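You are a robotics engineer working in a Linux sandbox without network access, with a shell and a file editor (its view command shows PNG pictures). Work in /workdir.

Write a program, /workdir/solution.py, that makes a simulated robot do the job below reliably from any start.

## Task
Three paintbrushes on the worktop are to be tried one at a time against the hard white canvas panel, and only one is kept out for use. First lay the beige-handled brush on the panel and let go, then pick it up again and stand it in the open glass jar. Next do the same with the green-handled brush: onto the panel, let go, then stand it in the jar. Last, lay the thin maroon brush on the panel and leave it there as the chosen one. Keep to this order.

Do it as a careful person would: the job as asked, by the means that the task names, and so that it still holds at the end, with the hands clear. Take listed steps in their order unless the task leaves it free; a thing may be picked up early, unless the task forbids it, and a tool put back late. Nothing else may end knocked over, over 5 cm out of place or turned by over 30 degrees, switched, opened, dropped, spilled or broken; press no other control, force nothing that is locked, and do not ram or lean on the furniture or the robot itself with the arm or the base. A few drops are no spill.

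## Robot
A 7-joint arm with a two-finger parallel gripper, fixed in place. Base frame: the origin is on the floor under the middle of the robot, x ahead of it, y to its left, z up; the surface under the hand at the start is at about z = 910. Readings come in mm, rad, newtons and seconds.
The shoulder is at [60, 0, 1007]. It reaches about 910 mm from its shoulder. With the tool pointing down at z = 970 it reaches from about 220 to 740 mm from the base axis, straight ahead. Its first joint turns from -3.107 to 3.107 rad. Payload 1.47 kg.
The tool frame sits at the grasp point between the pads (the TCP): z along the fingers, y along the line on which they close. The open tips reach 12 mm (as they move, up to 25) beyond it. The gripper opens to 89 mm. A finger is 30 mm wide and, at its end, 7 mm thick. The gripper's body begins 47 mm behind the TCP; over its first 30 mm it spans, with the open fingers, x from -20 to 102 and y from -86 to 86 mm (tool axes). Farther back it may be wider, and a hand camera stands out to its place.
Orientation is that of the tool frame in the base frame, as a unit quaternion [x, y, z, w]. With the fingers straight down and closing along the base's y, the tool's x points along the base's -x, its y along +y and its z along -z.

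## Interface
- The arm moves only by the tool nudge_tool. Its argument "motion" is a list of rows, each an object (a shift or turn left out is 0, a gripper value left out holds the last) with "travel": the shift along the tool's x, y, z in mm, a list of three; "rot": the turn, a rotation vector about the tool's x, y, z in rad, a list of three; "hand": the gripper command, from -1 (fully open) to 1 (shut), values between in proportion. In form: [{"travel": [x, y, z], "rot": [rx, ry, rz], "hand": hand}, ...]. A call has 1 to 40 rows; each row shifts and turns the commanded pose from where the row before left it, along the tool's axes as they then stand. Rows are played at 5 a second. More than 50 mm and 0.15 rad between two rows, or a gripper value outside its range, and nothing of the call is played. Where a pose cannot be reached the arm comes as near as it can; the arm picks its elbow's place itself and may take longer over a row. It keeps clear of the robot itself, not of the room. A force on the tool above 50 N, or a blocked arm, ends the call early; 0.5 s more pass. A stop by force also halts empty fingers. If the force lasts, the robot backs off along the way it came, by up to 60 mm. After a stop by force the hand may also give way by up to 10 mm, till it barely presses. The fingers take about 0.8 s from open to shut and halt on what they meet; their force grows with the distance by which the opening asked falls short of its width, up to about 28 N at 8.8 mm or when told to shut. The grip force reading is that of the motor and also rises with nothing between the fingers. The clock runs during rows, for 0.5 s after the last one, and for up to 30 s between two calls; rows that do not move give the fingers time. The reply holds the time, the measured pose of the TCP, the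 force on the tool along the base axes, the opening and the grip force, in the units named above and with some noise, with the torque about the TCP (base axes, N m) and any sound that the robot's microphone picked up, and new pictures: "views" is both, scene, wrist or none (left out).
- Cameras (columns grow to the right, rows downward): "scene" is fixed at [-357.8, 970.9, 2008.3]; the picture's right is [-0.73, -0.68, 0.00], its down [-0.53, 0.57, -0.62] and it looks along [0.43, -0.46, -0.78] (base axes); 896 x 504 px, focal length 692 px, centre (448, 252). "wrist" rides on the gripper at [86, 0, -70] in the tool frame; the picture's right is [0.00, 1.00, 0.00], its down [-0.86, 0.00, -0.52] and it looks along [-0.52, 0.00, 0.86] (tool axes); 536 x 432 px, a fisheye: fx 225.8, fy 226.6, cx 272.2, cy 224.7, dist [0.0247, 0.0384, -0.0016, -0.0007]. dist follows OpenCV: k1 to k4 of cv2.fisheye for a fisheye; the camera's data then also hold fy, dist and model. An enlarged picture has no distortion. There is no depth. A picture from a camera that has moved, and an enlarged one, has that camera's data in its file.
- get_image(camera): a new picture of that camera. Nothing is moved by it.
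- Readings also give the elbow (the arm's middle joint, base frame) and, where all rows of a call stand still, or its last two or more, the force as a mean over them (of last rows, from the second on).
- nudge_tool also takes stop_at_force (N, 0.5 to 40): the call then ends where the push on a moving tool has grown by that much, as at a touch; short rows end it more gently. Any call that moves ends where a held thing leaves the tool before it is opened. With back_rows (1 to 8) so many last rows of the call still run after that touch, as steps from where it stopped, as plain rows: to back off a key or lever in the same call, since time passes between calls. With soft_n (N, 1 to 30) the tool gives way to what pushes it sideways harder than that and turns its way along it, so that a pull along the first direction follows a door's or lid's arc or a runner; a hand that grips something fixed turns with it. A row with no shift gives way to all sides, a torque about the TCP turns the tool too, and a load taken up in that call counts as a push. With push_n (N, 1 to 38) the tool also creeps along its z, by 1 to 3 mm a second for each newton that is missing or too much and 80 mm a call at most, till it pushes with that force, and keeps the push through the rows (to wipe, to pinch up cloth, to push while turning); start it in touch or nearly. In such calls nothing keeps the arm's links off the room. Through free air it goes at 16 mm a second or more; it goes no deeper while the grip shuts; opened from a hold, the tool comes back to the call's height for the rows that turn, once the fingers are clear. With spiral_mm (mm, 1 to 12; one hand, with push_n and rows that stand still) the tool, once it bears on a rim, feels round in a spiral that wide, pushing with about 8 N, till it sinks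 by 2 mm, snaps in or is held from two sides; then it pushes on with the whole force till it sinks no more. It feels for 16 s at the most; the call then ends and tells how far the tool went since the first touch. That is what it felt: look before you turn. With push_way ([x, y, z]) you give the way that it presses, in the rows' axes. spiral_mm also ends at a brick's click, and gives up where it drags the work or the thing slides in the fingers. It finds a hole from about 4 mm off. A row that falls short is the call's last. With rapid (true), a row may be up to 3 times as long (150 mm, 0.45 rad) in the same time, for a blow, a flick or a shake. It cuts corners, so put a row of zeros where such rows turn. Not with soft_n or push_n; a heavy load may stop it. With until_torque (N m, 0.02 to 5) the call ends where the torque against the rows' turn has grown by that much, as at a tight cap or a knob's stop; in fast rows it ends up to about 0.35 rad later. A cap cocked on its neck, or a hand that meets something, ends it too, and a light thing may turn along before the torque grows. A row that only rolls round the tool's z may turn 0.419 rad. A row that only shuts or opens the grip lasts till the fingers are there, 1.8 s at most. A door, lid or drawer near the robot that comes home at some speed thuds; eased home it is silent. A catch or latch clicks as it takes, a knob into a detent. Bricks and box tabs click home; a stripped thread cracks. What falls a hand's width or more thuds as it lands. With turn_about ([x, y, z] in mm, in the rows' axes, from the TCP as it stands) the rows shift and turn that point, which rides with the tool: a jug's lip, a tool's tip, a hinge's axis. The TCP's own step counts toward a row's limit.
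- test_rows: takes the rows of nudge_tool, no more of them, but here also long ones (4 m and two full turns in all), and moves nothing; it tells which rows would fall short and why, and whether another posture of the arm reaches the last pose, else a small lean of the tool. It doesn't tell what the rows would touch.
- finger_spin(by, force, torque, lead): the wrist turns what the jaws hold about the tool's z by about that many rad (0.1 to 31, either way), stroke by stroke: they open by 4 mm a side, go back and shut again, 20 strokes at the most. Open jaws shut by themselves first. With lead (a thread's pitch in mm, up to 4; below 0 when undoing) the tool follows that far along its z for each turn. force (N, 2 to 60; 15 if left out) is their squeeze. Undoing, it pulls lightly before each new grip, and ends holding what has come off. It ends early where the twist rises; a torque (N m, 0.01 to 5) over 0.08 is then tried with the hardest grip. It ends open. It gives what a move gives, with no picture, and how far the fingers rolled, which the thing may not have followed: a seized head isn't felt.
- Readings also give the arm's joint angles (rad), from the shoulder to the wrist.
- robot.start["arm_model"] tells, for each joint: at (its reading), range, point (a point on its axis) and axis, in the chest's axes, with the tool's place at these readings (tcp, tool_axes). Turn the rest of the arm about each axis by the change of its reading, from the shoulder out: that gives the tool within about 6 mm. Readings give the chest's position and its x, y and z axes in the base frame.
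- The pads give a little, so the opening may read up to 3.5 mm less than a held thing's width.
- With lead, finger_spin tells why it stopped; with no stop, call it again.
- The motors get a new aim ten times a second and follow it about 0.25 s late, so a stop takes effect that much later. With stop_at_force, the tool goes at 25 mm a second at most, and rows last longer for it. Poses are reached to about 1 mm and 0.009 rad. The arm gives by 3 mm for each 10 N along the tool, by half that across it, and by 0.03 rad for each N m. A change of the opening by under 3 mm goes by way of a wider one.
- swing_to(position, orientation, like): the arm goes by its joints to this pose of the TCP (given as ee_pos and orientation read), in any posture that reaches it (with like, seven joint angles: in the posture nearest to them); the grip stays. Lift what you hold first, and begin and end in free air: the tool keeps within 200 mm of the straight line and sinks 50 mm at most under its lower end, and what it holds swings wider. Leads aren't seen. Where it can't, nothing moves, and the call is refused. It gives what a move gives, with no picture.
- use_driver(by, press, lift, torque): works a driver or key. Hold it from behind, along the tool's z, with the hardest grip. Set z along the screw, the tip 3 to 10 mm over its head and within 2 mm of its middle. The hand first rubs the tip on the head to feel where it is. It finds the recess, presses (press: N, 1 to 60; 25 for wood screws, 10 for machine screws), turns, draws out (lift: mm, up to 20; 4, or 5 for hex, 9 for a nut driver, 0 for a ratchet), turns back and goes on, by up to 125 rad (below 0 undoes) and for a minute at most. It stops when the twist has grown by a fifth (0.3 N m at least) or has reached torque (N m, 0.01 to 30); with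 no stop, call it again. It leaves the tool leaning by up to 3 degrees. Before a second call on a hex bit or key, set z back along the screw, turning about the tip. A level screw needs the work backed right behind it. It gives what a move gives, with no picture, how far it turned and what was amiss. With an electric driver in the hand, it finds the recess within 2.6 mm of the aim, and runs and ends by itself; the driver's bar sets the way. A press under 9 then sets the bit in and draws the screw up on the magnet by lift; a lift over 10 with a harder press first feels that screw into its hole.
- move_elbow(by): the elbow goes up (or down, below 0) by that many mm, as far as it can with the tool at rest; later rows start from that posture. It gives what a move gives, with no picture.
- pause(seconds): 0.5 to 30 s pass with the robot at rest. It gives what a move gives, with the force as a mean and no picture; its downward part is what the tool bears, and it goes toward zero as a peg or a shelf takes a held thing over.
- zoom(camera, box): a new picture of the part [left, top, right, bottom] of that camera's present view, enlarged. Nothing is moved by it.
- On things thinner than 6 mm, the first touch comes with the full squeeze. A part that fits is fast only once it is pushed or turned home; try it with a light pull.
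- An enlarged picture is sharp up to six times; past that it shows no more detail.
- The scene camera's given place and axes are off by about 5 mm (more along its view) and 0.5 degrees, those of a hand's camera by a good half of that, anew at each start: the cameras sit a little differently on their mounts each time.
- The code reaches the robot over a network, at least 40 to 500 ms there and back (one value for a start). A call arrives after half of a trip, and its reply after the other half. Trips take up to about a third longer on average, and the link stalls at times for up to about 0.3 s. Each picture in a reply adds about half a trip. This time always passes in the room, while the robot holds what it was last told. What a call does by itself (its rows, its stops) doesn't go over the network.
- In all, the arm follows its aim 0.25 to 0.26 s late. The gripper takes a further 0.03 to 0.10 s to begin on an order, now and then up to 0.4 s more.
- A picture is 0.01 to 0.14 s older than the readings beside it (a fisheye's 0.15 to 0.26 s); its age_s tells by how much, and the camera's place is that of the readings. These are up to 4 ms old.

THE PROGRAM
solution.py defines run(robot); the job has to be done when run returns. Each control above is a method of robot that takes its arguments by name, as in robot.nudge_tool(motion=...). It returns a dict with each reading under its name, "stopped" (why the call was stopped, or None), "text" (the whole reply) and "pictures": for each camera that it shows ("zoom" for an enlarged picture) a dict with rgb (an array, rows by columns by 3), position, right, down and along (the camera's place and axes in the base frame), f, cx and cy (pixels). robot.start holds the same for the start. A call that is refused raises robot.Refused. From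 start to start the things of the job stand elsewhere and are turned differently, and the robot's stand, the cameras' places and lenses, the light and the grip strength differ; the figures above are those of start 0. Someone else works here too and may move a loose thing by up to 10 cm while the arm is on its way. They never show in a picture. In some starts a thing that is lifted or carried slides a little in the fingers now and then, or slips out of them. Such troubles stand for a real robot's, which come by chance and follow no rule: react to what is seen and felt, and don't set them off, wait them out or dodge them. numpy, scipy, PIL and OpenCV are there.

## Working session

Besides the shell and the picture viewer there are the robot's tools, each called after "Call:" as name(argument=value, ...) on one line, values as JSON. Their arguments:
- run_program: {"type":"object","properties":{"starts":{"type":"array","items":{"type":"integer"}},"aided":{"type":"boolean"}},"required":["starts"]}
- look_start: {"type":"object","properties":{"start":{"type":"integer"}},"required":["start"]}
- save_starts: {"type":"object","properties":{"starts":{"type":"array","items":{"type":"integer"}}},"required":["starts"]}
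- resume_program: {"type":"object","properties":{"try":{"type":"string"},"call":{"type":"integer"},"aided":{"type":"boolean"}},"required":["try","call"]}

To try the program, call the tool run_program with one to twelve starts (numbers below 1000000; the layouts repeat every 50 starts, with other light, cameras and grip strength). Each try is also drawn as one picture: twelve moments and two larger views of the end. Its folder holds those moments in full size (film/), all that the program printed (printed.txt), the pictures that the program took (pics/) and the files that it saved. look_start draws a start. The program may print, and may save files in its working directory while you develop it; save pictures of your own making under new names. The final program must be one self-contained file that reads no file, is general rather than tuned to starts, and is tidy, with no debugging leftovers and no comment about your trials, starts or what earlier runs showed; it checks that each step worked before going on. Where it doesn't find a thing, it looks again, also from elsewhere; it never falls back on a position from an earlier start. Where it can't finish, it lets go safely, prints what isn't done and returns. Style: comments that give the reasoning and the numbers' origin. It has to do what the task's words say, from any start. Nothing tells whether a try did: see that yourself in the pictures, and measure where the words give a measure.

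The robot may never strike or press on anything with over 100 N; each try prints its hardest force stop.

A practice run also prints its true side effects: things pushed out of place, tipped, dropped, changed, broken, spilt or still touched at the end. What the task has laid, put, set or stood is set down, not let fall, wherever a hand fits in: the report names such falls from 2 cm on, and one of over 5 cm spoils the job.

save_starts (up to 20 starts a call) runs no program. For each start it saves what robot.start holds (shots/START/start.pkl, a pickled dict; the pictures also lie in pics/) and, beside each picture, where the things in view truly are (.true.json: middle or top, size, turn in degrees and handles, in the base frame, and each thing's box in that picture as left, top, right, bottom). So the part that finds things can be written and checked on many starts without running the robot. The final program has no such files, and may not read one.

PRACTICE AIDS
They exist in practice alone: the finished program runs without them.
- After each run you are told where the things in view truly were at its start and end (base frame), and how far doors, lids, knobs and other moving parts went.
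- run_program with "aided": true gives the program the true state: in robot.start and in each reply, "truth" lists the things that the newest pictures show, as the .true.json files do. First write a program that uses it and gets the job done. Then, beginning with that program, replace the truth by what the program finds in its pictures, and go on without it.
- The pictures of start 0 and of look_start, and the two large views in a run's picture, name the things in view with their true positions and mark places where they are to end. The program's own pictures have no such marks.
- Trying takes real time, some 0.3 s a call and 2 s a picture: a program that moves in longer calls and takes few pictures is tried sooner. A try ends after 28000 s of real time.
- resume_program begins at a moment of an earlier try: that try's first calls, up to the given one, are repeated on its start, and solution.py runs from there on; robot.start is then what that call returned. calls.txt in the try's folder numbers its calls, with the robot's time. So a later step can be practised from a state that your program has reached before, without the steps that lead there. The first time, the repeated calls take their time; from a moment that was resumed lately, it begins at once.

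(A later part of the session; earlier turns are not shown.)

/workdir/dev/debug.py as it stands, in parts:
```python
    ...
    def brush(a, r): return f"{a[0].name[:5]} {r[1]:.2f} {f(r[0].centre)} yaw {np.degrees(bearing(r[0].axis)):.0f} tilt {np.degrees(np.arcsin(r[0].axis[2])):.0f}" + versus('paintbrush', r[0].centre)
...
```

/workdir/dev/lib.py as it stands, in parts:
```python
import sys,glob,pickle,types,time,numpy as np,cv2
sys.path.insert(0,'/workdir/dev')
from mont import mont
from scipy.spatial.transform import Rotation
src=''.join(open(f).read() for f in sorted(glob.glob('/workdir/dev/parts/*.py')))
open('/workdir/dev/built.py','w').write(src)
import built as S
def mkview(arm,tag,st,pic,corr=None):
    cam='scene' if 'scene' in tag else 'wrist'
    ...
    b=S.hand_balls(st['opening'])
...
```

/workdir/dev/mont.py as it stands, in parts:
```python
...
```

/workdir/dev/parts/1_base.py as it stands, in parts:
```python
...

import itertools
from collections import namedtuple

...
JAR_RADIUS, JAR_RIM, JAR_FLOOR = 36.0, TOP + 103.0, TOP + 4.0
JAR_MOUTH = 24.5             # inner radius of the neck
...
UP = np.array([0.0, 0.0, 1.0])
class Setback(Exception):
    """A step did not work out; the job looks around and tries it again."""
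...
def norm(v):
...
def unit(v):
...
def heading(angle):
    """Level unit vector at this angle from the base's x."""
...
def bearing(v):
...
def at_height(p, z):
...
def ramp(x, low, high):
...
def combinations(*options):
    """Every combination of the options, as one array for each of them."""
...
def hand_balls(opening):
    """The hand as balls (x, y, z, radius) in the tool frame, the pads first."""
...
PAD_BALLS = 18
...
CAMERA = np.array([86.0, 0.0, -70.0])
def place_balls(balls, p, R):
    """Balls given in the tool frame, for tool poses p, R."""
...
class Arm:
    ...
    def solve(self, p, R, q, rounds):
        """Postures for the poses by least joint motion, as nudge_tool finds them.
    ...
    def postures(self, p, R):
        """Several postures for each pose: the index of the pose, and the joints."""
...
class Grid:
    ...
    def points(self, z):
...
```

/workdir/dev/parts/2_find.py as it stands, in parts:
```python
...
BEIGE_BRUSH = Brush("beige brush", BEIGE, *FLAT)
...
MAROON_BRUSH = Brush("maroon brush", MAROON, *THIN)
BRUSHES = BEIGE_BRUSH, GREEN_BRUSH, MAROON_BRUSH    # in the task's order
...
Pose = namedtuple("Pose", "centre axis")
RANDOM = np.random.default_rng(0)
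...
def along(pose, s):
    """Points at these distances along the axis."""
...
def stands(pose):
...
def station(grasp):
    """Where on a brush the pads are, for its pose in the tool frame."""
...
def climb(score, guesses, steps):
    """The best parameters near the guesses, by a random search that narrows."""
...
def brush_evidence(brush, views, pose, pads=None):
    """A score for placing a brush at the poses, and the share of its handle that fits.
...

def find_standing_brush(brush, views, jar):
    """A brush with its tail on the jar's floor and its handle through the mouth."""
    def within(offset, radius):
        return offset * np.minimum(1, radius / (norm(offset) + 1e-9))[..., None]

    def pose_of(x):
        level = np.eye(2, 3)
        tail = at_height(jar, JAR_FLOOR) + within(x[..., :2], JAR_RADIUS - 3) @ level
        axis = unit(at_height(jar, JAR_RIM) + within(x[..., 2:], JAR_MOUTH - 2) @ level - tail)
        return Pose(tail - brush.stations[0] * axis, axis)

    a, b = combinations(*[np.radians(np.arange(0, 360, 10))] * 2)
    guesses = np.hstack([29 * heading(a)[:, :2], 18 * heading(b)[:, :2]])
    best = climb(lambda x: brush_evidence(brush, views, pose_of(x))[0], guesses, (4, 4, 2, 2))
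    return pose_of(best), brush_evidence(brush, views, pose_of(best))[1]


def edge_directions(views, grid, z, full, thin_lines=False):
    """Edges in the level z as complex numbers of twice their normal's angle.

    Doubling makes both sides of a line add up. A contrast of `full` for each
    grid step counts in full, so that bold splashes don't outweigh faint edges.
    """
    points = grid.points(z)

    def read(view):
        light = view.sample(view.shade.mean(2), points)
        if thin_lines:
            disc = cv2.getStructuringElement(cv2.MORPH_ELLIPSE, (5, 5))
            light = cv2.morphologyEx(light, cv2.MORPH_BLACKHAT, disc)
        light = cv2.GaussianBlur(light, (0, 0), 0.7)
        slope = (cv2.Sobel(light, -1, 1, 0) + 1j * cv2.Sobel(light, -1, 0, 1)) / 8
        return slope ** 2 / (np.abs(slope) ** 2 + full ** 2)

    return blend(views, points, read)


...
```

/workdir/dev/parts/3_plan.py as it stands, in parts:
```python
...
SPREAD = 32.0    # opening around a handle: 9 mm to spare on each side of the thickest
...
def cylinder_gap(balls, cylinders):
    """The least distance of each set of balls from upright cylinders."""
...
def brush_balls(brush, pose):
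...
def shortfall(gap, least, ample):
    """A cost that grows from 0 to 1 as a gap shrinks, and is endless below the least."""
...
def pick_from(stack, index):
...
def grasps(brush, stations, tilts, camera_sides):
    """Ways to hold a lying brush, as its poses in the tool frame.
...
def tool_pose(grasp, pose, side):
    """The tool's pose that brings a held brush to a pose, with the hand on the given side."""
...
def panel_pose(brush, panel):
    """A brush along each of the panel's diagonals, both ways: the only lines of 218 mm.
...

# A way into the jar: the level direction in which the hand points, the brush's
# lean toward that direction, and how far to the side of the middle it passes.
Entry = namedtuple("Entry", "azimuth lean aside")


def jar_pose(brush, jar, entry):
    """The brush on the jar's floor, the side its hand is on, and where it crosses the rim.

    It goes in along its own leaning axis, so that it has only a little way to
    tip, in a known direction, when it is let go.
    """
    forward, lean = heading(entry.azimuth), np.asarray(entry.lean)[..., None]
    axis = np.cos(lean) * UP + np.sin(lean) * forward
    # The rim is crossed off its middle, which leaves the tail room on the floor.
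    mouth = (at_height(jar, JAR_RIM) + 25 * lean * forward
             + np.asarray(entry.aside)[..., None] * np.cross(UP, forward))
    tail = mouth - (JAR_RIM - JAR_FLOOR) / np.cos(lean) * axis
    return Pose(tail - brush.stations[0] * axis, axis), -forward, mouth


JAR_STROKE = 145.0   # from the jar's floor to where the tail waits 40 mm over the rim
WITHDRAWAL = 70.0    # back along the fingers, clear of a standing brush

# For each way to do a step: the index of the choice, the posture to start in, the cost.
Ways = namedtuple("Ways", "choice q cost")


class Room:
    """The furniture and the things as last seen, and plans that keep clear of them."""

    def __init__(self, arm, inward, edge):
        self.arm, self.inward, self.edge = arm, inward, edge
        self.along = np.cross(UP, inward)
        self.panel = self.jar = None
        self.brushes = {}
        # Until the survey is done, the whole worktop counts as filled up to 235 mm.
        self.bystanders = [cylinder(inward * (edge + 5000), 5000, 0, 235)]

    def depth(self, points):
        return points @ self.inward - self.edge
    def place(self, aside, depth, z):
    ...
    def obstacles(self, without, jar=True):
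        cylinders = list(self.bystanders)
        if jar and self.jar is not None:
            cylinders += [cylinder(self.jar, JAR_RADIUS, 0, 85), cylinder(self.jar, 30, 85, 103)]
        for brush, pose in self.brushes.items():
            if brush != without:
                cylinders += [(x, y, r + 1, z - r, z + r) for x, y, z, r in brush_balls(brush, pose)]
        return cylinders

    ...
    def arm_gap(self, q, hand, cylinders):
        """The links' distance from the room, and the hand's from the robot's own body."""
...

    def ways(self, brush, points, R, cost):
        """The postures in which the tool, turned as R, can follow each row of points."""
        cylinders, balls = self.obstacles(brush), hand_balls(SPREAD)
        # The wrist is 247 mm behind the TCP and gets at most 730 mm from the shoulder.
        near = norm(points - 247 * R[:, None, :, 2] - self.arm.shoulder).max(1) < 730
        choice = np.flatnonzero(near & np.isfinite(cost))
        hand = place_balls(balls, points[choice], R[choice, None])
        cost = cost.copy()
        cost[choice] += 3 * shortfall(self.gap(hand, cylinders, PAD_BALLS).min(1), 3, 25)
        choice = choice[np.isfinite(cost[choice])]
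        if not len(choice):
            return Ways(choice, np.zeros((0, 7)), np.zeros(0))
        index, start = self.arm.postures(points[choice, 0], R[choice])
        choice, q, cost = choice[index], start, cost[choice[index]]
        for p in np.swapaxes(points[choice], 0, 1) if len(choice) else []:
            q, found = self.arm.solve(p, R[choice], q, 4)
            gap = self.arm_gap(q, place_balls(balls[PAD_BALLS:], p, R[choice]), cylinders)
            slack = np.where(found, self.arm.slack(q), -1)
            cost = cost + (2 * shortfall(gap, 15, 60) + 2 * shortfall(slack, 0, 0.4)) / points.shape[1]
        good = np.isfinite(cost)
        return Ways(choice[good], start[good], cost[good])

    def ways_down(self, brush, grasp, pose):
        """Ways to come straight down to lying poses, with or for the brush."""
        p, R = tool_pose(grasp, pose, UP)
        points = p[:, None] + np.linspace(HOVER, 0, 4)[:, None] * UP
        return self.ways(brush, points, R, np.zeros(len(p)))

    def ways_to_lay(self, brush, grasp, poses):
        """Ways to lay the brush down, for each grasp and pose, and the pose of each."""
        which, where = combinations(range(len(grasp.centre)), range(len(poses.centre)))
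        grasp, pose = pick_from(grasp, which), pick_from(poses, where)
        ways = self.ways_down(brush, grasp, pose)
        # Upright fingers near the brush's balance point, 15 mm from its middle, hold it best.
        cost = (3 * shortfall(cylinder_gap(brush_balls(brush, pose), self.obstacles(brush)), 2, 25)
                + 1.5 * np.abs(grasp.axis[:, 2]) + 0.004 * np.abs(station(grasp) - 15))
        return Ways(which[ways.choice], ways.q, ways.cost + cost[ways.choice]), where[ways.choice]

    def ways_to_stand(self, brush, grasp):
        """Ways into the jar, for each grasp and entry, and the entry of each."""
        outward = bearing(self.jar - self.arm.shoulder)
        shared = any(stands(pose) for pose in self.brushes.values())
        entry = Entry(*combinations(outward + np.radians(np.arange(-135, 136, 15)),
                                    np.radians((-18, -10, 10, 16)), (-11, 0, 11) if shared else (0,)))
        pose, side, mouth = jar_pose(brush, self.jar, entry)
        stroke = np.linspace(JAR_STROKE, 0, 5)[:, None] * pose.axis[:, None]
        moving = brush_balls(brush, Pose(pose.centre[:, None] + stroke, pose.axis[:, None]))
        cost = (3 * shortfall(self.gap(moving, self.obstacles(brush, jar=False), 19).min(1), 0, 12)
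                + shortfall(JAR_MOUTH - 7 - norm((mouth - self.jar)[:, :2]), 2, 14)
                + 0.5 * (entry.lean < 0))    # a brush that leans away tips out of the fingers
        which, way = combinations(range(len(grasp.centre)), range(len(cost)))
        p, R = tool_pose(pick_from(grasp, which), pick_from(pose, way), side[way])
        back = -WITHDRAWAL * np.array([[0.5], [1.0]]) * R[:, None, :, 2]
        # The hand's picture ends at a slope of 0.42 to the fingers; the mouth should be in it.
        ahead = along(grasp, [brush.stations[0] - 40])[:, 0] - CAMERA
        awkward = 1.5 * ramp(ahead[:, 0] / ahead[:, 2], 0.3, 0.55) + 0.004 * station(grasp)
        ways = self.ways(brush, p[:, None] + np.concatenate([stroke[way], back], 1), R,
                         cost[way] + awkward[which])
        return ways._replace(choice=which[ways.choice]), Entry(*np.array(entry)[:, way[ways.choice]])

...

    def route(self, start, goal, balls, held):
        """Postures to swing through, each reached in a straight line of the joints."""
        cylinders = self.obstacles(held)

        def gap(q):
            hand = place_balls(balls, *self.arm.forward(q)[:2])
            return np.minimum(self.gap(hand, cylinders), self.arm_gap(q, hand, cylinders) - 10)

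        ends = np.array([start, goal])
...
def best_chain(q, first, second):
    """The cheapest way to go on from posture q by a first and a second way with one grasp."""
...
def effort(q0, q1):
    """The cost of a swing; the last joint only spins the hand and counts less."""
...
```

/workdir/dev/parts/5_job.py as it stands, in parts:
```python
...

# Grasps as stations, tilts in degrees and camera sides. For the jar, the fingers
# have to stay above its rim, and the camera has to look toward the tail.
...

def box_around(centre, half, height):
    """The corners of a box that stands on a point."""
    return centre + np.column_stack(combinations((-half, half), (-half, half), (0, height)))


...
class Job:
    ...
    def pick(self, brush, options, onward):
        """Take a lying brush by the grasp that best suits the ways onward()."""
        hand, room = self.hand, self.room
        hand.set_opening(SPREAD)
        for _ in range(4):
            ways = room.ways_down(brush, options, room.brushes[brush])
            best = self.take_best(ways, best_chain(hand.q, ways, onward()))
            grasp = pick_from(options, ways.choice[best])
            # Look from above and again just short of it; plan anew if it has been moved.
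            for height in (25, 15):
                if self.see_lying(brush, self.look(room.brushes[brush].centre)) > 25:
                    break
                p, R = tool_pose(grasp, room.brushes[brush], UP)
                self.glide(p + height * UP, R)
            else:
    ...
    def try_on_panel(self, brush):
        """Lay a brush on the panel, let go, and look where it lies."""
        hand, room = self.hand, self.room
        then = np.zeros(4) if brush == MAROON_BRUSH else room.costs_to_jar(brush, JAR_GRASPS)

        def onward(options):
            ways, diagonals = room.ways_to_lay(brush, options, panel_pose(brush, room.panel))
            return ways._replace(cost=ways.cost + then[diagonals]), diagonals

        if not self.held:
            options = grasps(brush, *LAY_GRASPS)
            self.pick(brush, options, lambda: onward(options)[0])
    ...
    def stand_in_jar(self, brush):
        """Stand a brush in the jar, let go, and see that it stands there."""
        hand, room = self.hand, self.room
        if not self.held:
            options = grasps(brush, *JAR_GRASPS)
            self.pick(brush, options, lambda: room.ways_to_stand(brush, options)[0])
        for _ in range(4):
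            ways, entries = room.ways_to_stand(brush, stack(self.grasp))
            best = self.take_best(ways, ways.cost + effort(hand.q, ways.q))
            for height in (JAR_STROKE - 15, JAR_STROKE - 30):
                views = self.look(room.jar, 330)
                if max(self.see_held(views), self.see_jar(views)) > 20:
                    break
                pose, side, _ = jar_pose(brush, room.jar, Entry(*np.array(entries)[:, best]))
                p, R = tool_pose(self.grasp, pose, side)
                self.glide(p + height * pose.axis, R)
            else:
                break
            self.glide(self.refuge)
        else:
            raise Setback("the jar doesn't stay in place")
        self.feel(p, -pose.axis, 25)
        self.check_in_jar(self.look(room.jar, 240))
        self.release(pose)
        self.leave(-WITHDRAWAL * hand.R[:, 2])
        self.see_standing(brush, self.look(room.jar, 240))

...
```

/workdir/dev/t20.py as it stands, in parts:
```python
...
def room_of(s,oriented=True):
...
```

Call:
resume_program(try="009_start1", call=198)

```text
start 1: the program ran to its end; ended at 248 s after 22 calls; force stops 0; side effects: spare brush is still touched; picture: runs/010_start1/film.png
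truly, at the start (base frame, mm): flat paintbrush middle [140.0, 390.0, 917.0], turned 161.0 degrees; small canvas panel middle [375.0, 291.0, 912.0], turned -135.0 degrees; brush jar top [238.0, 727.0, 914.0], turned -155.0 degrees; flat paintbrush middle [276.0, 501.0, 917.0], turned 158.0 degrees; short maroon paintbrush middle [509.0, 414.0, 914.0], turned -76.0 degrees; water mister trigger middle [458.0, 671.0, 1090.0], turned to -0.0 degrees (shut 0.0, open 20.0); water mister middle [441.0, 646.0, 1022.0], turned -125.0 degrees; rubber stamp middle [497.0, 108.0, 949.0], turned -45.0 degrees; mixing cup middle [558.0, 551.0, 936.0], turned 135.0 degrees
truly, at the end (base frame, mm): flat paintbrush middle [239.0, 749.0, 1023.0], turned 88.0 degrees; small canvas panel middle [376.0, 291.0, 912.0], turned -135.0 degrees; flat paintbrush middle [424.0, 327.0, 1155.0], turned -154.0 degrees; short maroon paintbrush middle [509.0, 414.0, 914.0], turned -76.0 degrees; rubber stamp middle [497.0, 108.0, 949.0], turned -45.0 degrees; green paint pump head middle [706.0, 373.0, 1095.0], slid to -0.0 (shut 0.0, open 20.0); ink pad middle [585.0, 203.0, 918.0], turned -45.0 degrees; mixing cup middle [558.0, 551.0, 936.0], turned 135.0 degrees; green paint pump middle [721.0, 388.0, 988.0], turned -45.0 degrees; water mister middle [441.0, 646.0, 1022.0], turned -125.0 degrees; water mister trigger middle [458.0, 671.0, 1090.0], turned to -0.0 degrees (shut 0.0, open 20.0); top sink unit drawer middle [430.0, 383.0, 787.0], slid to 0.0 (shut 0.0, open 475.0); mixing cup middle [669.0, 513.0, 936.0], turned 135.0 degrees
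truly, parts that move: water mister trigger turns from 0 (shut) to 20 (open) degrees: -0 at the start, -0 to -0 on the way, -0 at the end; green paint pump head slides from 0 (shut) to 20 (open) mm: -0 at the start, -0 to -0 on the way, -0 at the end; top sink unit drawer slides from 0 (shut) to 475 (open) mm: 0 at the start, 0 to 0 on the way, 0 at the end; second sink unit drawer slides from 0 (shut) to 475 (open) mm: 0 at the start, 0 to 0 on the way, 0 at the end; tap lever turns from 0 (shut) to 40 (open) degrees: -0 at the start, -0 to -0 on the way, -0 at the end
q0 [ 1.22  -0.051  0.442  2.159  1.712 -0.871  0.866] [252.2, 460.7, 1115.4] [[ 252.2692884   460.78815259 1116.29936213]]
1.0 NO [ 1.15 -0.04  0.19  2.01  1.16 -0.05  1.7 ] it found no way there; nothing moved
0.6 ok [ 1.18 -0.04  0.29  2.07  1.38 -0.38  1.37] -> [ 1.12 -0.05  0.34  2.07  1.37 -0.37  1.38] None
  on ok [ 1.15 -0.04  0.19  2.01  1.16 -0.05  1.7 ] -> [ 1.05 -0.04  0.29  2.01  1.16 -0.05  1.7 ] None
  back NO [ 1.22 -0.05  0.44  2.16  1.71 -0.87  0.87] it found no way there; nothing moved
1.0 ok [ 1.05 -0.45  0.26  2.35  0.84  0.24  0.69] -> [ 1.06 -0.45  0.26  2.35  0.84  0.24  0.69] None
  on ok [ 1.05 -0.45  0.26  2.35  0.84  0.24  0.69] -> [ 1.05 -0.45  0.26  2.35  0.84  0.24  0.69] None
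  back NO [ 1.22 -0.05  0.44  2.16  1.71 -0.87  0.87] it found no way there; nothing moved
1.0 ok [ 0.95 -0.68 -0.32  2.46  0.77  0.52  0.22] -> [ 0.91 -0.67 -0.3   2.45  0.8   0.54  0.2 ] None
  on ok [ 0.95 -0.68 -0.32  2.46  0.77  0.52  0.22] -> [ 0.92 -0.67 -0.3   2.45  0.8   0.54  0.2 ] None
  back NO [ 1.22 -0.05  0.44  2.16  1.71 -0.87  0.87] it found no way there; nothing moved
j1 NO [ 1.52 -0.05  0.44  2.16  1.71 -0.87  0.87] it found no way there; nothing moved
j1 NO [ 0.92 -0.05  0.44  2.16  1.71 -0.87  0.87] it found no way there; nothing moved
j2 NO [ 1.22 -0.35  0.44  2.16  1.71 -0.87  0.87] it found no way there; nothing moved
j3 NO [ 1.22 -0.05  0.74  2.16  1.71 -0.87  0.87] it found no way there; nothing moved
j3 NO [ 1.22 -0.05  0.14  2.16  1.71 -0.87  0.87] it found no way there; nothing moved
j4 NO [ 1.22 -0.05  0.44  2.46  1.71 -0.87  0.87] it found no way there; nothing moved
j5 NO [ 1.22 -0.05  0.44  2.16  2.01 -0.87  0.87] it found no way there; nothing moved
j5 NO [ 1.22 -0.05  0.44  2.16  1.41 -0.87  0.87] it found no way there; nothing moved
j6 NO [ 1.22 -0.05  0.44  2.16  1.71 -0.57  0.87] it found no way there; nothing moved
j6 NO [ 1.22 -0.05  0.44  2.16  1.71 -1.17  0.87] it found no way there; nothing moved
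j7 NO [ 1.22 -0.05  0.44  2.16  1.71 -0.87  1.17] it found no way there; nothing moved
j7 NO [ 1.22 -0.05  0.44  2.16  1.71 -0.87  0.57] it found no way there; nothing moved
```

```bash
cd /workdir/runs; cut -c1-150 009_start7/log.txt | sed -n '/STAND_IN_JAR green/,$p' | head -24;  cut -c1-150 009_start10/log.txt | sed -n '/TRY_ON_PANEL green/,$p' | head -22; cut -c1-150 009_start4/log.txt | sed -n '/CHECK_ALL/,$p' | head -24; cd ../dev; python mont.py m.png 2 ../runs/009_start7/film/*11* ../runs/009_start10/film/*11* 2>&1 | tail -1; ls ../runs/009_start7/film
```

```text
 228.6 STAND_IN_JAR green brush
 231.2   nudge [316.0 298.1 1032.1] F [0.2 -0.3 -0.7] open 32.4 0.1 
 232.3 PRINT Setback: no free way for the arm
 234.3 TAKE_STOCK
 236.9   swing [540 31 1196] [0.9 -0.4 -0.7 1.8 -0.2 1.2 -0.2]  
 239.5   nudge [540.0 31.4 1195.4] F [0.1 -0.4 0.3] open 88.4 0.1 
 242.4   swing [523 218 1195] [0.9 -0.2 -0.4 1.7 -0.0 1.2 -0.1]  
 245.7   swing [322 220 1195] [0.7 -0.7 -0.0 2.1 0.0 1.3 -0.0]  
 249.2   swing [334 436 1195] [0.1 -0.2 0.8 1.7 0.2 1.2 0.0]  
 253.1   swing [120 424 1194] [0.6 -0.6 0.6 1.9 0.3 1.3 0.1]  
 256.7   swing [103 611 1195] [1.2 0.2 0.5 1.3 -0.3 1.3 0.5]  
 257.9   look20
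 257.9   panel 0.29 [320 297 914] yaw -262 err [-2 -1 2] yaw -81 tilt 0
 257.9   jar 0.29 [459 740 910] err [-0 1 0] yaw -140 tilt 0
 257.9   lying_brush beige -0.00 [386 820 917] yaw -15 tilt 0 err [-78 103 -106] yaw -79 tilt 114
 257.9   standing_brush beige 0.66 [463 717 1022] yaw -81 tilt 64 err [-1 0 -1] yaw -79 tilt 114
 257.9   lying_brush green 0.91 [334 290 921] yaw 154 tilt 0 err [1 -1 -0] yaw 154 tilt 9
 257.9   standing_brush green 0.00 [466 719 1022] yaw -85 tilt 64 err [2 2 -1] yaw -79 tilt 114
 257.9   lying_brush maroo 0.92 [460 466 914] yaw 91 tilt 0 err [1 0 0] yaw 91 tilt 1
 257.9   standing_brush maroo -0.01 [479 735 1010] yaw 68 tilt 75 err [15 18 -13] yaw -79 tilt 114
 257.9 STAND_IN_JAR green brush
 290.6   nudge [101.3 611.3 1195.1] F [0.3 -0.4 0.1] open 32.4 0.1 
 291.8 PRINT Setback: no free way for the arm
 293.8 TAKE_STOCK
 159.3 TRY_ON_PANEL green brush
 161.0   nudge [169.2 529.9 1119.9] F [-0.1 0.0 0.7] open 31.7 0.0 
 162.1 PRINT Setback: no free way for the arm
 164.1 TAKE_STOCK
 164.1 PRINT A viewpoint is left out: no free way for the arm
 167.3   swing [192 498 1195] [1.4 -0.1 -0.0 1.7 -0.2 1.2 0.4]  
 169.8   nudge [191.9 497.9 1194.9] F [-0.6 0.4 0.0] open 88.5 0.1 
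 173.2   swing [405 510 1196] [1.0 0.2 0.0 1.3 -0.1 1.2 0.1]  
 176.1   swing [394 294 1196] [1.1 -0.4 -0.3 1.9 -0.2 1.2 0.1] dq 0.05 
 179.7   swing [596 292 1196] [1.1 0.2 -0.7 1.3 0.2 1.2 -0.2] dq 0.07 
 182.2   swing [613 104 1195] [0.9 0.0 -0.8 1.5 0.1 1.2 -0.3] dq 0.09 
 183.3   look14
 183.3   panel 0.35 [343 421 914] yaw 71 err [3 -3 2] yaw -110 tilt 0
 183.3   jar 0.32 [154 577 910]
 183.3   lying_brush beige 0.02 [569 109 917] yaw 137 tilt 0 err [126 -493 3] yaw 133 tilt 1
 183.3   standing_brush beige 0.60 [149 601 1023] yaw 96 tilt 65 err [0 -1 -0] yaw 97 tilt 73
 183.3   lying_brush green 0.61 [139 743 917] yaw 47 tilt 0 err [2 -1 -0] yaw 47 tilt 0
 183.3   standing_brush green 0.00 [148 603 1023] yaw 92 tilt 65 err [-1 1 -0] yaw 97 tilt 73
 183.3   lying_brush maroo 0.81 [444 602 914] yaw 133 tilt 0 err [1 -0 0] yaw 133 tilt 1
 183.3   standing_brush maroo -0.13 [149 592 1007] yaw 41 tilt 69 err [0 -10 -16] yaw 97 tilt 73
 183.3 TRY_ON_PANEL green brush
 214.9   nudge [613.4 104.6 1195.2] F [0.1 0.1 0.6] open 32.3 0.0 
 330.4 CHECK_ALL
 335.1   swing [384 90 1195] [-0.4 -0.8 0.4 2.1 0.3 1.4 -0.2]  
 336.2   look33
 336.2   standing_brush beige 0.56 [572 157 1024] yaw 45 tilt 66 err [-0 1 1] yaw 43 tilt 66
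 336.2   standing_brush green 0.24 [537 128 1025] yaw -123 tilt 68 err [-0 -0 1] yaw -119 tilt 114
 336.2 PRINT Setback: the green brush isn't seen in the jar
 339.0 TAKE_STOCK
 341.6   swing [504 359 1195] [0.0 0.1 0.7 1.5 -0.2 1.2 0.4]  
 344.8   nudge [503.9 360.2 1195.3] F [-1.3 0.1 0.3] open 89.1 0.2 
 347.8   swing [383 215 1195] [0.6 -0.6 0.1 2.0 -0.1 1.3 0.4]  
 350.7   swing [544 71 1195] [0.2 -0.2 -0.0 1.8 -0.0 1.2 0.1]  
 354.3   swing [385 -71 1195] [0.0 -0.8 -0.2 2.2 -0.1 1.3 -0.0]  
 358.0   swing [524 -215 1195] [0.1 -0.2 -0.5 1.7 -0.0 1.2 -0.2]  
 361.5   swing [405 -359 1195] [-0.3 -0.2 -0.5 1.7 0.1 1.2 -0.4]  
 362.6   look34
 362.6   panel 0.35 [381 37 914] yaw -250 err [-1 -3 2] yaw -70 tilt 0
 362.6   jar 0.30 [556 143 910] err [2 0 0] yaw -56 tilt 0
 362.6   lying_brush beige 0.01 [368 -96 917] yaw 91 tilt 0 err [-13 -133 -1] yaw -125 tilt 9
 362.6   standing_brush beige 0.55 [572 157 1023] yaw 43 tilt 66 err [-0 1 0] yaw 43 tilt 66
 362.6   lying_brush green 0.09 [649 -105 917] yaw 68 tilt 0 err [112 -233 -107] yaw -119 tilt 114
 362.6   standing_brush green 0.34 [538 130 1023] yaw -115 tilt 65 err [1 2 -1] yaw -119 tilt 114
 362.6   lying_brush maroo 0.79 [380 37 918] yaw -125 tilt 0 err [-1 -0 0] yaw -125 tilt 9
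 362.6   standing_brush maroo 0.01 [549 154 1003] yaw 134 tilt 62 err [-23 -2 -20] yaw 43 tilt 66
 362.6 CHECK_ALL
00_0s.png
01_23s.png
02_68s.png
03_92s.png
04_110s.png
05_136s.png
06_161s.png
07_201s.png
08_237s.png
09_347s.png
10_430s.png
11_533s.png
```

```bash
cd /workdir/dev; python - <<'E'
f='parts/3_plan.py';s=open(f).read()
a=s.index('# A way into the jar:');b=s.index('class Room')
s=s[:a]+'''# A way into the jar: the level direction in which the hand points, the brush's
# lean, the direction of that lean, and how far beside the jar's middle it passes.
Entry = namedtuple("Entry", "azimuth lean toward aside")


def jar_pose(brush, jar, entry):
    """The brush on the jar's floor, the side its hand is on, and where it crosses the rim.

    It goes in along its own leaning axis, so that it has only a little way to
    tip, in a known direction, when it is let go.
    """
    toward, lean = heading(entry.toward), np.asarray(entry.lean)[..., None]
    axis = np.cos(lean) * UP + np.sin(lean) * toward
    # The rim is crossed off its middle, which leaves the tail room on the floor.
    mouth = (at_height(jar, JAR_RIM) + 25 * lean * toward
             + np.asarray(entry.aside)[..., None] * np.cross(UP, toward))
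    tail = mouth - (JAR_RIM - JAR_FLOOR) / np.cos(lean) * axis
    return Pose(tail - brush.stations[0] * axis, axis), -heading(entry.azimuth), mouth


def brush_cylinders(brush, pose):
    return [(x, y, r + 1, z - r, z + r) for x, y, z, r in brush_balls(brush, pose)]


JAR_STROKE = 145.0   # from the jar's floor to where the tail waits 40 mm over the rim
WITHDRAWAL = 70.0    # back along the fingers, clear of a standing brush
COMPASS = np.radians(np.arange(0, 360, 15))

# Grasps as stations, tilts in degrees and camera sides. For the jar, the fingers
# have to stay above its rim, and the camera has to look toward the tail.
LAY_GRASPS = (-25, 0, 20, 32), (0, -20, 20), (1, -1)
JAR_GRASPS = (20, 33, 46), (20, 35, 45), (1,)

# For each way to do a step: the index of the choice, the posture to start in,
# the cost, and the balls that hand and arm sweep.
Ways = namedtuple("Ways", "choice q cost swept")


'''+s[b:]
s=s.replace("cylinders += [(x, y, r + 1, z - r, z + r) for x, y, z, r in brush_balls(brush, pose)]","cylinders += brush_cylinders(brush, pose)")
a=s.index('    def ways(self');b=s.index('    def ways_down')
s=s[:a]+'''    def ways(self, brush, points, R, cost):
        """The postures in which the tool, turned as R, can follow each row of points."""
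        cylinders, balls = self.obstacles(brush), hand_balls(SPREAD)
        # The wrist is 247 mm behind the TCP and gets at most 730 mm from the shoulder.
        near = norm(points - 247 * R[:, None, :, 2] - self.arm.shoulder).max(1) < 730
        choice = np.flatnonzero(near & np.isfinite(cost))
        hand = place_balls(balls, points[choice], R[choice, None])
        cost = cost.copy()
        cost[choice] += 3 * shortfall(self.gap(hand, cylinders, PAD_BALLS).min(1), 3, 25)
        # Of very many choices, a varied lot of the cheaper ones will do.
        choice = choice[np.argsort(cost[choice] + RANDOM.uniform(0, 3, len(choice)))[:500]]
        choice = choice[np.isfinite(cost[choice])]
        if not len(choice):
            return Ways(choice, np.zeros((0, 7)), np.zeros(0), np.zeros((0, 1, 4)))
        index, start = self.arm.postures(points[choice, 0], R[choice])
        # With the wrist bent backward, swing_to often finds no way.
        choice, cost = choice[index], cost[choice[index]] + 1.5 * ramp(start[:, 5], 0.4, -0.2)
        q, swept = start, []
        for p in np.swapaxes(points[choice], 0, 1):
            q, found = self.arm.solve(p, R[choice], q, 4)
            hand = place_balls(balls, p, R[choice])
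            gap = self.arm_gap(q, hand[:, PAD_BALLS:], cylinders)
            slack = np.where(found, self.arm.slack(q), -1)
            cost += 2 * (shortfall(gap, 15, 60) + shortfall(slack, 0, 0.4)) / points.shape[1]
            swept += [hand, self.arm.balls(q)[:, 6:] + (0, 0, 0, 12)]
        good = np.isfinite(cost)
        return Ways(choice[good], start[good], cost[good], np.concatenate(swept, 1)[good])

'''+s[b:]
s=s.replace("        return Ways(which[ways.choice], ways.q, ways.cost + cost[ways.choice]), where[ways.choice]\n",
"        return (ways._replace(choice=which[ways.choice], cost=ways.cost + cost[ways.choice]),\n                where[ways.choice])\n")
a=s.index('    def ways_to_stand');b=s.index('    def route')
s=s[:a]+'''    def ways_to_stand(self, brush, grasp, hindrance):
        """Ways into the jar, for each grasp and entry, and the entry of each."""
        azimuth, lean, turn, aside = combinations(
            bearing(self.jar - self.arm.shoulder) + np.radians(np.arange(-135, 136, 15)),
            np.radians((10, 17)), COMPASS[::3], (0,) if brush == BEIGE_BRUSH else (-11, 0, 11))
        entry = Entry(azimuth, lean, azimuth + turn, aside)
        pose, side, mouth = jar_pose(brush, self.jar, entry)
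        stroke = np.linspace(JAR_STROKE, 0, 5)[:, None] * pose.axis[:, None]
        moving = brush_balls(brush, Pose(pose.centre[:, None] + stroke, pose.axis[:, None]))
        cost = (3 * shortfall(self.gap(moving, self.obstacles(brush, jar=False), 19).min(1), 0, 12)
                + shortfall(JAR_MOUTH - 7 - norm((mouth - self.jar)[:, :2]), 2, 14)
                + np.interp(entry.toward, COMPASS, hindrance, period=2 * np.pi)
                + 0.25 * (1 - np.cos(turn)))    # leaning away, it tips out of the fingers
        # The hand's picture ends at a slope of 0.42 to the fingers; the mouth should be in it.
        ahead = along(grasp, [brush.stations[0] - 40])[:, 0] - CAMERA
        awkward = 1.5 * ramp(ahead[:, 0] / ahead[:, 2], 0.3, 0.55) + 0.004 * station(grasp)
        which, way = combinations(range(len(grasp.centre)), range(len(cost)))
        p, R = tool_pose(pick_from(grasp, which), pick_from(pose, way), side[way])
        back = -WITHDRAWAL * np.array([[0.5], [1.0]]) * R[:, None, :, 2]
        ways = self.ways(brush, p[:, None] + np.concatenate([stroke[way], back], 1), R,
                         cost[way] + awkward[which])
        way = way[ways.choice]
        swept = np.concatenate([ways.swept, moving[way, -1] - (0, 0, 0, 3)], 1)
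        return ways._replace(choice=which[ways.choice], swept=swept), Entry(*np.array(entry)[:, way])

    def hindrance(self, brush):
        """What it costs the later steps if this brush leans each way in the jar."""
        steps = []
        for later in BRUSHES[BRUSHES.index(brush) + 1:]:
            options, places = grasps(later, *LAY_GRASPS), panel_pose(later, self.panel)
            empty = copy.copy(self)
            empty.brushes = {other: pose for other, pose in self.brushes.items() if stands(pose)}
            steps += [self.ways_down(later, options, self.brushes[later]),
                      empty.ways_to_lay(later, options, places)[0]]
            if later != MAROON_BRUSH:
                options = grasps(later, *JAR_GRASPS)
                steps += [empty.ways_to_lay(later, options, places)[0],
                          empty.ways_to_stand(later, options, 0 * COMPASS)[0]]
        costs = np.zeros(len(COMPASS))
        for ways in steps:
            # Only what comes within 130 mm of the jar can meet a brush in it.
            distance = norm(ways.swept[..., :2] - self.jar[:2]) - ways.swept[..., 3]
            balls = ways.swept[:, (distance < 130).any(0)] if (distance < 130).any() else ways.swept
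            for k, toward in enumerate(heading(COMPASS)[:, :2]):
                resting = standing_pose(brush, self.jar, np.r_[-29 * toward, 18 * toward])
                gap = cylinder_gap(balls, brush_cylinders(brush, resting))
                costs[k] += (ways.cost + 3 * shortfall(gap, 3, 25)).min(initial=15)
        # It may come to rest a step of the compass off its aim.
        costs = (np.roll(costs, 1) + 2 * costs + np.roll(costs, -1)) / 4
        return costs - costs.min()

    def costs_to_jar(self, brush):
        """For each diagonal of the panel, the cost of going on from there to the jar."""
        options, poses = grasps(brush, *JAR_GRASPS), panel_pose(brush, self.panel)
        onward, _ = self.ways_to_stand(brush, options, self.hindrance(brush))
        return np.array([best_chain(None, self.ways_down(brush, options, pick_from(poses, k)),
                                    onward).min(initial=20) for k in range(4)])

'''+s[b:]
open(f,'w').write(s)

f='parts/1_base.py';s=open(f).read()
s=s.replace("import itertools\n","import copy\nimport itertools\n")
open(f,'w').write(s)

f='parts/2_find.py';s=open(f).read()
a=s.index('def find_standing_brush');b=s.index('def edge_directions')
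s=s[:a]+'''def standing_pose(brush, jar, offsets):
    """A brush in the jar, from where its tail is on the floor and its handle in the mouth."""
    def within(offset, radius):
        return (offset * np.minimum(1, radius / (norm(offset) + 1e-9))[..., None]) @ np.eye(2, 3)

    tail = at_height(jar, JAR_FLOOR) + within(offsets[..., :2], JAR_RADIUS - 3)
    axis = unit(at_height(jar, JAR_RIM) + within(offsets[..., 2:], JAR_MOUTH - 2) - tail)
    return Pose(tail - brush.stations[0] * axis, axis)


def find_standing_brush(brush, views, jar):
    def evidence(x):
        return brush_evidence(brush, views, standing_pose(brush, jar, x))

    a, b = combinations(*[np.radians(np.arange(0, 360, 10))] * 2)
    guesses = np.hstack([29 * heading(a)[:, :2], 18 * heading(b)[:, :2]])
    best = climb(lambda x: evidence(x)[0], guesses, (4, 4, 2, 2))
    # Half of the handle is behind glass, which washes its colour out.
    return standing_pose(brush, jar, best), 2 * evidence(best)[1]


'''+s[b:]
open(f,'w').write(s)

f='parts/5_job.py';s=open(f).read()
a=s.index('# Grasps as stations');b=s.index('def box_around')
s=s[:a]+'\n'+s[b:]
s=s.replace("room.costs_to_jar(brush, JAR_GRASPS)","room.costs_to_jar(brush)")
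s=s.replace('''        hand, room = self.hand, self.room
        if not self.held:
            options = grasps(brush, *JAR_GRASPS)
            self.pick(brush, options, lambda: room.ways_to_stand(brush, options)[0])''','''        hand, room = self.hand, self.room
        hindrance = room.hindrance(brush)
        if not self.held:
            options = grasps(brush, *JAR_GRASPS)
            self.pick(brush, options, lambda: room.ways_to_stand(brush, options, hindrance)[0])''')
s=s.replace("room.ways_to_stand(brush, stack(self.grasp))","room.ways_to_stand(brush, stack(self.grasp), hindrance)")
open(f,'w').write(s)
E
grep -h "standing_brush green" ../runs/009_start[16]/log.txt | cut -c1-110
cat > t27.py <<'E'
# whole-sequence planner test from the truth
from t20 import *
def stack(*p): return S.stack(*p)
def simulate(st,room,verbose=False):
    q=np.array([0.9,-0.2,0.0,1.8,0,1.2,0.]);q[0]=S.bearing(room.inward);out='';T=0
    ways=room.ways(None,room.place(0,200,1195)[None,None],(Rotation.from_euler("z", S.bearing(room.inward))*Rotation.from_euler("x", np.pi) * Rotation.from_euler("y", 0.42)).as_matrix()[None],np.zeros(1))
    q=ways.q[np.argmin(ways.cost+S.effort(q,ways.q))]
    def go(ways,cost,held=None,grasp=None,tag=''):
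        nonlocal q,out
        balls=S.hand_balls(32 if not held else 13)
        if held: balls=np.vstack([balls,S.brush_balls(held,grasp)])
        for n,k in enumerate(np.argsort(cost)[:min(np.isfinite(cost).sum(),8)]):
            r=room.route(q,ways.q[k],balls,held)
            if r is not None:
                q=ways.q[k];out+=' %s%.1f%s%s%s'%(tag,ways.cost[k],'+'*(len(r)-1),'!'*n,'F' if q[5]<0.2 else '');return k
        raise S.Setback(tag+' n%d'%np.isfinite(cost).sum())
    try:
        for b in S.BRUSHES:
            out+=' |'
            then=np.zeros(4) if b==S.MAROON_BRUSH else room.costs_to_jar(b)
            def onward(o):
                w,d=room.ways_to_lay(b,o,S.panel_pose(b,room.panel));return w._replace(cost=w.cost+then[d]-then.min()),d
            o=S.grasps(b,*S.LAY_GRASPS);w=room.ways_down(b,o,room.brushes[b])
            g=S.pick_from(o,w.choice[go(w,S.best_chain(q,w,onward(o)[0]),tag='p')]);room.brushes.pop(b)
            w,d=onward(stack(g));room.brushes[b]=S.pick_from(S.panel_pose(b,room.panel),d[go(w,w.cost+S.effort(q,w.q),b,g,'l')])
            if b==S.MAROON_BRUSH: break
            h=room.hindrance(b);o=S.grasps(b,*S.JAR_GRASPS);w=room.ways_down(b,o,room.brushes[b])
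            if verbose: print(h.round(1))
            g=S.pick_from(o,w.choice[go(w,S.best_chain(q,w,room.ways_to_stand(b,o,h)[0]),tag='p')]);room.brushes.pop(b)
            w,e=room.ways_to_stand(b,stack(g),h);k=go(w,w.cost+S.effort(q,w.q),b,g,'s');e=S.Entry(*np.array(e)[:,k])
            out+='(t%.0f s%.0f turn%.0f)'%(np.degrees(np.arcsin(-g.axis[2])),S.station(g),np.degrees(e.toward-e.azimuth))
            pose,side,_=S.jar_pose(b,room.jar,e);p,R=S.tool_pose(g,pose,side)
            q=q[None]
            for pp in (p+70*pose.axis,p,p-70*R[:,2]): q=room.arm.solve(pp[None],R[None],q,5)[0]
            q=q[0];t=S.heading(e.toward)[:2];room.brushes[b]=S.standing_pose(b,room.jar,np.r_[-29*t,18*t])
    except S.Setback as x: out+=' FAIL '+str(x)
    return out
if __name__=='__main__':
    for s in map(int,sys.argv[1:]):
        st,room=room_of(s);t=time.time()
        if room.jar is None or len(room.brushes)<3: print(s,'incomplete');continue
        print('%2d'%s,simulate(st,room,len(sys.argv)<4),' %.0fs'%(time.time()-t),flush=True)
E
export OMP_NUM_THREADS=1 OPENBLAS_NUM_THREADS=1; python t27.py 7 & sleep 2; python t27.py 10; wait
```

```text
  22.9   standing_brush green 0.00 [243 741 1033] yaw -129 tilt 82 err [-33 240 116] yaw 158 tilt 0
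 347.2   standing_brush green 0.51 [244 707 1023] yaw -93 tilt 65 err [-1 1 -2] yaw -93 tilt 110
 400.0   standing_brush green 0.21 [243 708 1023] yaw -89 tilt 65 err [-2 2 -2] yaw -93 tilt 110
 426.6   standing_brush green 0.16 [241 709 1022] yaw -85 tilt 64 err [-4 3 -3] yaw -93 tilt 110
 470.4   standing_brush green 0.18 [242 710 1021] yaw -85 tilt 63 err [-3 4 -4] yaw -93 tilt 110
 513.5   standing_brush green 0.15 [241 708 1023] yaw -83 tilt 66 err [-4 2 -2] yaw -93 tilt 110
  26.1   standing_brush green 0.00 [274 735 1030] yaw 34 tilt 76 err [119 87 113] yaw 116 tilt 0
 280.5   standing_brush green 0.43 [266 691 1023] yaw -86 tilt 65 err [1 -1 -1] yaw -87 tilt 114
 336.4   standing_brush green 0.14 [264 692 1023] yaw -84 tilt 66 err [-1 -0 -1] yaw -87 tilt 114
 363.5   standing_brush green 0.28 [264 692 1022] yaw -83 tilt 64 err [-1 -0 -2] yaw -87 tilt 114
 408.6   standing_brush green 0.28 [266 692 1022] yaw -90 tilt 64 err [1 0 -2] yaw -87 tilt 114
 449.0   standing_brush green 0.30 [265 692 1022] yaw -86 tilt 64 err [0 -0 -2] yaw -87 tilt 114
[10.2 10.2  7.8  2.9  0.3  0.2  0.3  0.3  0.2  0.1  0.   0.   0.1  2.6
  7.7 10.2 10.2 10.2 10.2 10.2 10.2 10.2 10.2 10.2]
[0. 0. 0. 0. 0. 0. 0. 0. 0. 0. 0. 0. 0. 0. 0. 0. 0. 0. 0. 0. 0. 0. 0. 0.]
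 7  | p0.0 l0.0 p0.0 s11.7+++++!(t35 s37 turn225) | p0.0++ l0.0 FAIL p n0  13s
[ 0.   0.   0.   0.   0.1  0.9  5.1 11.9 15.  15.  15.  15.  15.  15.
 15.  15.  15.  11.4  4.1  0.3  0.2  0.2  0.1  0. ]
[0. 0. 0. 0. 0. 0. 0. 0. 0. 0. 0. 0. 0. 0. 0. 0. 0. 0. 0. 0. 0. 0. 0. 0.]
10  | p0.1++ l0.7+ p0.0 s0.2+(t35 s24 turn315) | p0.0+ l0.8++ p0.0 s3.8+(t45 s40 turn45) | FAIL p n0  16s
```

```bash
cd /workdir/dev; export OMP_NUM_THREADS=1 OPENBLAS_NUM_THREADS=1; (python t27.py 0 1 2 3 4 5 6 8 9 > a.txt &  sleep 2; python t27.py 11 12 13 14 15 16 17 18 19 > b.txt; wait); cat a.txt b.txt; python mont.py m.png 2 ../runs/009_start7/film/11* ../runs/009_start10/film/11*
```

```text
 0  | p0.0 l0.1 p0.1 s0.1+(t35 s24 turn0) | p0.0+ l0.0+ p0.0 s3.9+(t45 s27 turn315) | p0.0+ l0.0  14s
 1  | p0.0 l0.0 p0.0 s0.2+(t35 s24 turn45) | p0.0 l0.0 p0.0 s3.9+(t35 s24 turn270) | p0.0+ l0.0  15s
 2  | p0.0 l0.1 p0.2+ s0.2+(t45 s27 turn45) | p0.0 l0.3 p0.1 s3.9+(t35 s24 turn270) | p0.0 l0.0  17s
 3  | p0.0 l0.0 p0.0 s0.2+(t35 s24 turn45) | p0.0 l0.1 p0.0 s3.9+(t35 s24 turn270) | FAIL p n0  17s
 4  | p0.0 l0.3 p0.1 s0.1+(t35 s24 turn0) | p0.0+ l0.3 p0.2 s4.4+(t35 s24 turn270) | p0.2+ l0.6  19s
 5  | p0.0 l0.0 p0.0 s0.3+(t35 s24 turn45) | p0.0 l0.1 p0.0 s3.8(t35 s24 turn270) | p0.0+ l0.2  15s
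 6  | p0.0 l0.1 p0.0 s0.2(t35 s24 turn315) | p0.0 l0.2 p0.0 s4.0+(t45 s40 turn90) | p0.0 l0.0  15s
 8  | p0.0 l0.1 p0.0 s0.1+(t35 s24 turn0) | p0.8+ l0.6+ p0.0+ s3.8(t45 s40 turn315) | p0.0+ l0.0  16s
 9  | p0.0 l0.1 p0.0 s0.1+(t35 s24 turn0) | p0.0 l0.1+ p0.0 s3.8(t45 s40 turn315) | p0.0+ l0.1  18s
11  | p0.5 l0.2 p0.0 s0.3+(t35 s24 turn315) | p0.0 l0.0 p0.0 s3.8+(t35 s24 turn90) | p0.0+ l0.2  14s
12  | p0.0 l0.0 p0.0 s0.2(t35 s24 turn45) | p0.0 l0.2 p0.0 s3.9+(t35 s24 turn270) | p0.2+ l0.0  15s
13  | p0.0 l0.0 p0.0 s0.2+(t35 s24 turn45) | p0.0 l0.1+ p0.0 s3.9+(t35 s24 turn270) | p0.0+ l0.5  15s
14  | p0.6 l0.0 p0.0 s0.2+(t45 s14 turn0) | p0.0 l0.2 p0.0 s3.9+(t45 s27 turn90) | p0.0 l0.0  18s
15  | p0.0 l0.0 p0.0 s0.5+(t35 s24 turn90) | p0.0 l0.0 p0.0 s4.3+(t45 s40 turn225) | p0.0+ l0.0  15s
16  | p0.0 l0.0 p0.0 s0.2+(t35 s24 turn45) | p0.0 l0.1 p0.0 s3.9+(t35 s24 turn270) | p0.0 l0.0  17s
17  | p0.0 l0.0 p0.0 s0.2+(t35 s24 turn45) | p0.0 l0.2 p0.0 s3.9+(t35 s24 turn270) | p0.0+ l0.0  17s
18  | p0.0 l0.1 p0.0+ s0.1+(t45 s14 turn0) | p0.0 l0.0 p0.0 s3.8+(t45 s27 turn45) | p0.6+ l0.1+  19s
19  | p0.0 l0.0 p0.0 s0.1+(t45 s14 turn0) | p0.0 l0.2 p0.0 s4.0+(t45 s27 turn90) | p0.0 l0.2  19s
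```

View /workdir/dev/m.png

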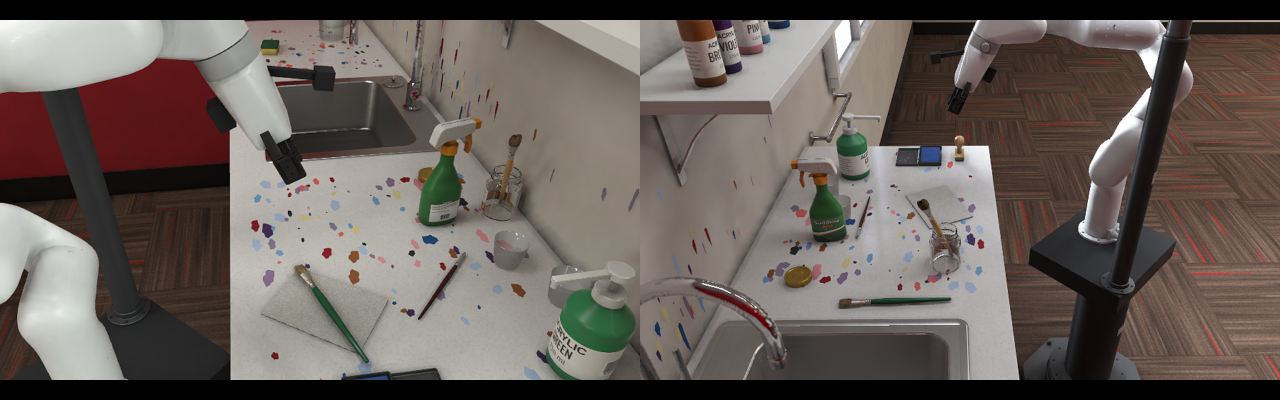

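```bash
cd /workdir/dev; export OMP_NUM_THREADS=1; cat > t28.py <<'E'
from t20 import *
for s in (3,10):
    st,room=room_of(s);b=S.MAROON_BRUSH;pose=room.brushes[b]
    print(s,pose,[np.round(c) for c in room.bystanders if S.norm(np.array(c[:2])-pose.centre[:2])<200])
    stations=(-70,-50,-25,0,20,32,50);tilts=(-35,-20,0,20,35)
    for side in (1,-1):
        for t in tilts:
            o=S.grasps(b,stations,(t,),(side,));p,R=S.tool_pose(o,pose,S.UP)
            pts=p[:,None]+np.linspace(90,0,4)[:,None]*S.UP
            g=room.gap(S.place_balls(S.hand_balls(32),pts,R[:,None]),room.obstacles(b),18).min(1)
            w=room.ways_down(b,o,pose)
            print(side,t,g.round(),S.norm(pts-247*R[:,None,:,2]-room.arm.shoulder).max(1).round(),[round(float(w.cost[w.choice==k].min(initial=9)),1) for k in range(len(stations))])
E
python t28.py
```

```text
3 Pose(centre=array([546., 473., 914.]), axis=array([-0.75470958,  0.65605903,  0.        ])) [array([ 712.,  450.,   54.,  910., 1110.]), array([ 712.,  450.,   82., 1075., 1110.]), array([660., 576.,  32., 910., 963.]), array([549., 613.,  32., 910., 963.])]
1 -35 [-44. -43. -34. -24. -14.  -5.   7.] [762. 755. 747. 740. 734. 732. 728.] [9.0, 9.0, 9.0, 9.0, 9.0, 9.0, 9.0]
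1 -20 [-38. -28. -14.  -4.   5.  11.  22.] [750. 745. 739. 734. 731. 729. 727.] [9.0, 9.0, 9.0, 9.0, 9.0, 9.0, 9.0]
1 0 [-19. -10.  -7.   2.  13.  20.  28.] [737. 734. 730. 728. 727. 726. 726.] [9.0, 9.0, 9.0, 9.0, 9.0, 9.0, 9.0]
1 20 [-10.  -7.   3.  17.  28.  28.  26.] [723. 722. 722. 722. 723. 724. 726.] [9.0, 9.0, 9.0, 9.0, 9.0, 9.0, 9.0]
1 35 [-1.  9. 25. 26. 24. 21. 18.] [712. 713. 715. 717. 720. 722. 725.] [9.0, 1.6, 0.0, 0.3, 9.0, 9.0, 9.0]
-1 -35 [-44. -43. -34. -24. -14.  -5.   7.] [762. 755. 747. 740. 734. 732. 728.] [9.0, 9.0, 9.0, 9.0, 9.0, 9.0, 9.0]
-1 -20 [-38. -28. -14.   3.  18.  27.  28.] [750. 745. 739. 734. 731. 729. 727.] [9.0, 9.0, 9.0, 9.0, 9.0, 9.0, 9.0]
-1 0 [-19.  -9.   4.  21.  28.  28.  28.] [737. 734. 730. 728. 727. 726. 726.] [9.0, 9.0, 9.0, 9.0, 9.0, 9.0, 9.0]
-1 20 [-5.  7. 24. 28. 28. 28. 26.] [723. 722. 722. 722. 723. 724. 726.] [9.0, 9.0, 9.0, 9.0, 9.0, 9.0, 9.0]
-1 35 [13. 21. 21. 21. 21. 21. 18.] [712. 713. 715. 717. 720. 722. 725.] [0.9, 0.1, 0.1, 0.4, 9.0, 9.0, 9.0]
10 Pose(centre=array([443., 602., 914.]), axis=array([-0.68199836,  0.7313537 ,  0.        ])) [array([487., 641.,  32., 910., 963.]), array([598., 604.,  32., 910., 963.]), array([ 428.,  697.,   28.,  910., 1030.]), array([ 444.,  720.,   28.,  910., 1030.]), array([ 422.,  689.,   21., 1030., 1136.]), array([ 435.,  707.,   21., 1030., 1136.]), array([ 447.,  725.,   21., 1030., 1136.]), array([ 460.,  743.,   21., 1030., 1136.])]
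1 -35 [-30. -15.  -1. -14. -14. -14. -10.] [727. 727. 727. 727. 729. 730. 731.] [9.0, 9.0, 9.0, 9.0, 9.0, 9.0, 9.0]
1 -20 [-14.  -1.  -9. -11. -11.  -9.  -6.] [737. 738. 740. 743. 746. 748. 751.] [9.0, 9.0, 9.0, 9.0, 9.0, 9.0, 9.0]
1 0 [ -5.   5. -12. -12. -12.  -7. -20.] [748. 751. 756. 761. 766. 769. 775.] [9.0, 9.0, 9.0, 9.0, 9.0, 9.0, 9.0]
1 20 [ 16.   0. -11. -12. -26. -32. -32.] [760. 765. 772. 780. 787. 791. 798.] [9.0, 9.0, 9.0, 9.0, 9.0, 9.0, 9.0]
1 35 [  3. -12. -26. -31. -32. -35. -39.] [769. 776. 785. 795. 803. 808. 816.] [9.0, 9.0, 9.0, 9.0, 9.0, 9.0, 9.0]
-1 -35 [-30. -15.  -1. -14. -14. -14. -10.] [727. 727. 727. 727. 729. 730. 731.] [9.0, 9.0, 9.0, 9.0, 9.0, 9.0, 9.0]
-1 -20 [  3.   9.  -9. -11. -11.  -9.  -6.] [737. 738. 740. 743. 746. 748. 751.] [9.0, 9.0, 9.0, 9.0, 9.0, 9.0, 9.0]
-1 0 [ 23.   5. -12. -12. -12.  -7. -20.] [748. 751. 756. 761. 766. 769. 775.] [9.0, 9.0, 9.0, 9.0, 9.0, 9.0, 9.0]
-1 20 [ 18.   0. -11. -12. -26. -32. -32.] [760. 765. 772. 780. 787. 791. 798.] [9.0, 9.0, 9.0, 9.0, 9.0, 9.0, 9.0]
-1 35 [  3. -12. -26. -31. -32. -35. -39.] [769. 776. 785. 795. 803. 808. 816.] [9.0, 9.0, 9.0, 9.0, 9.0, 9.0, 9.0]
```

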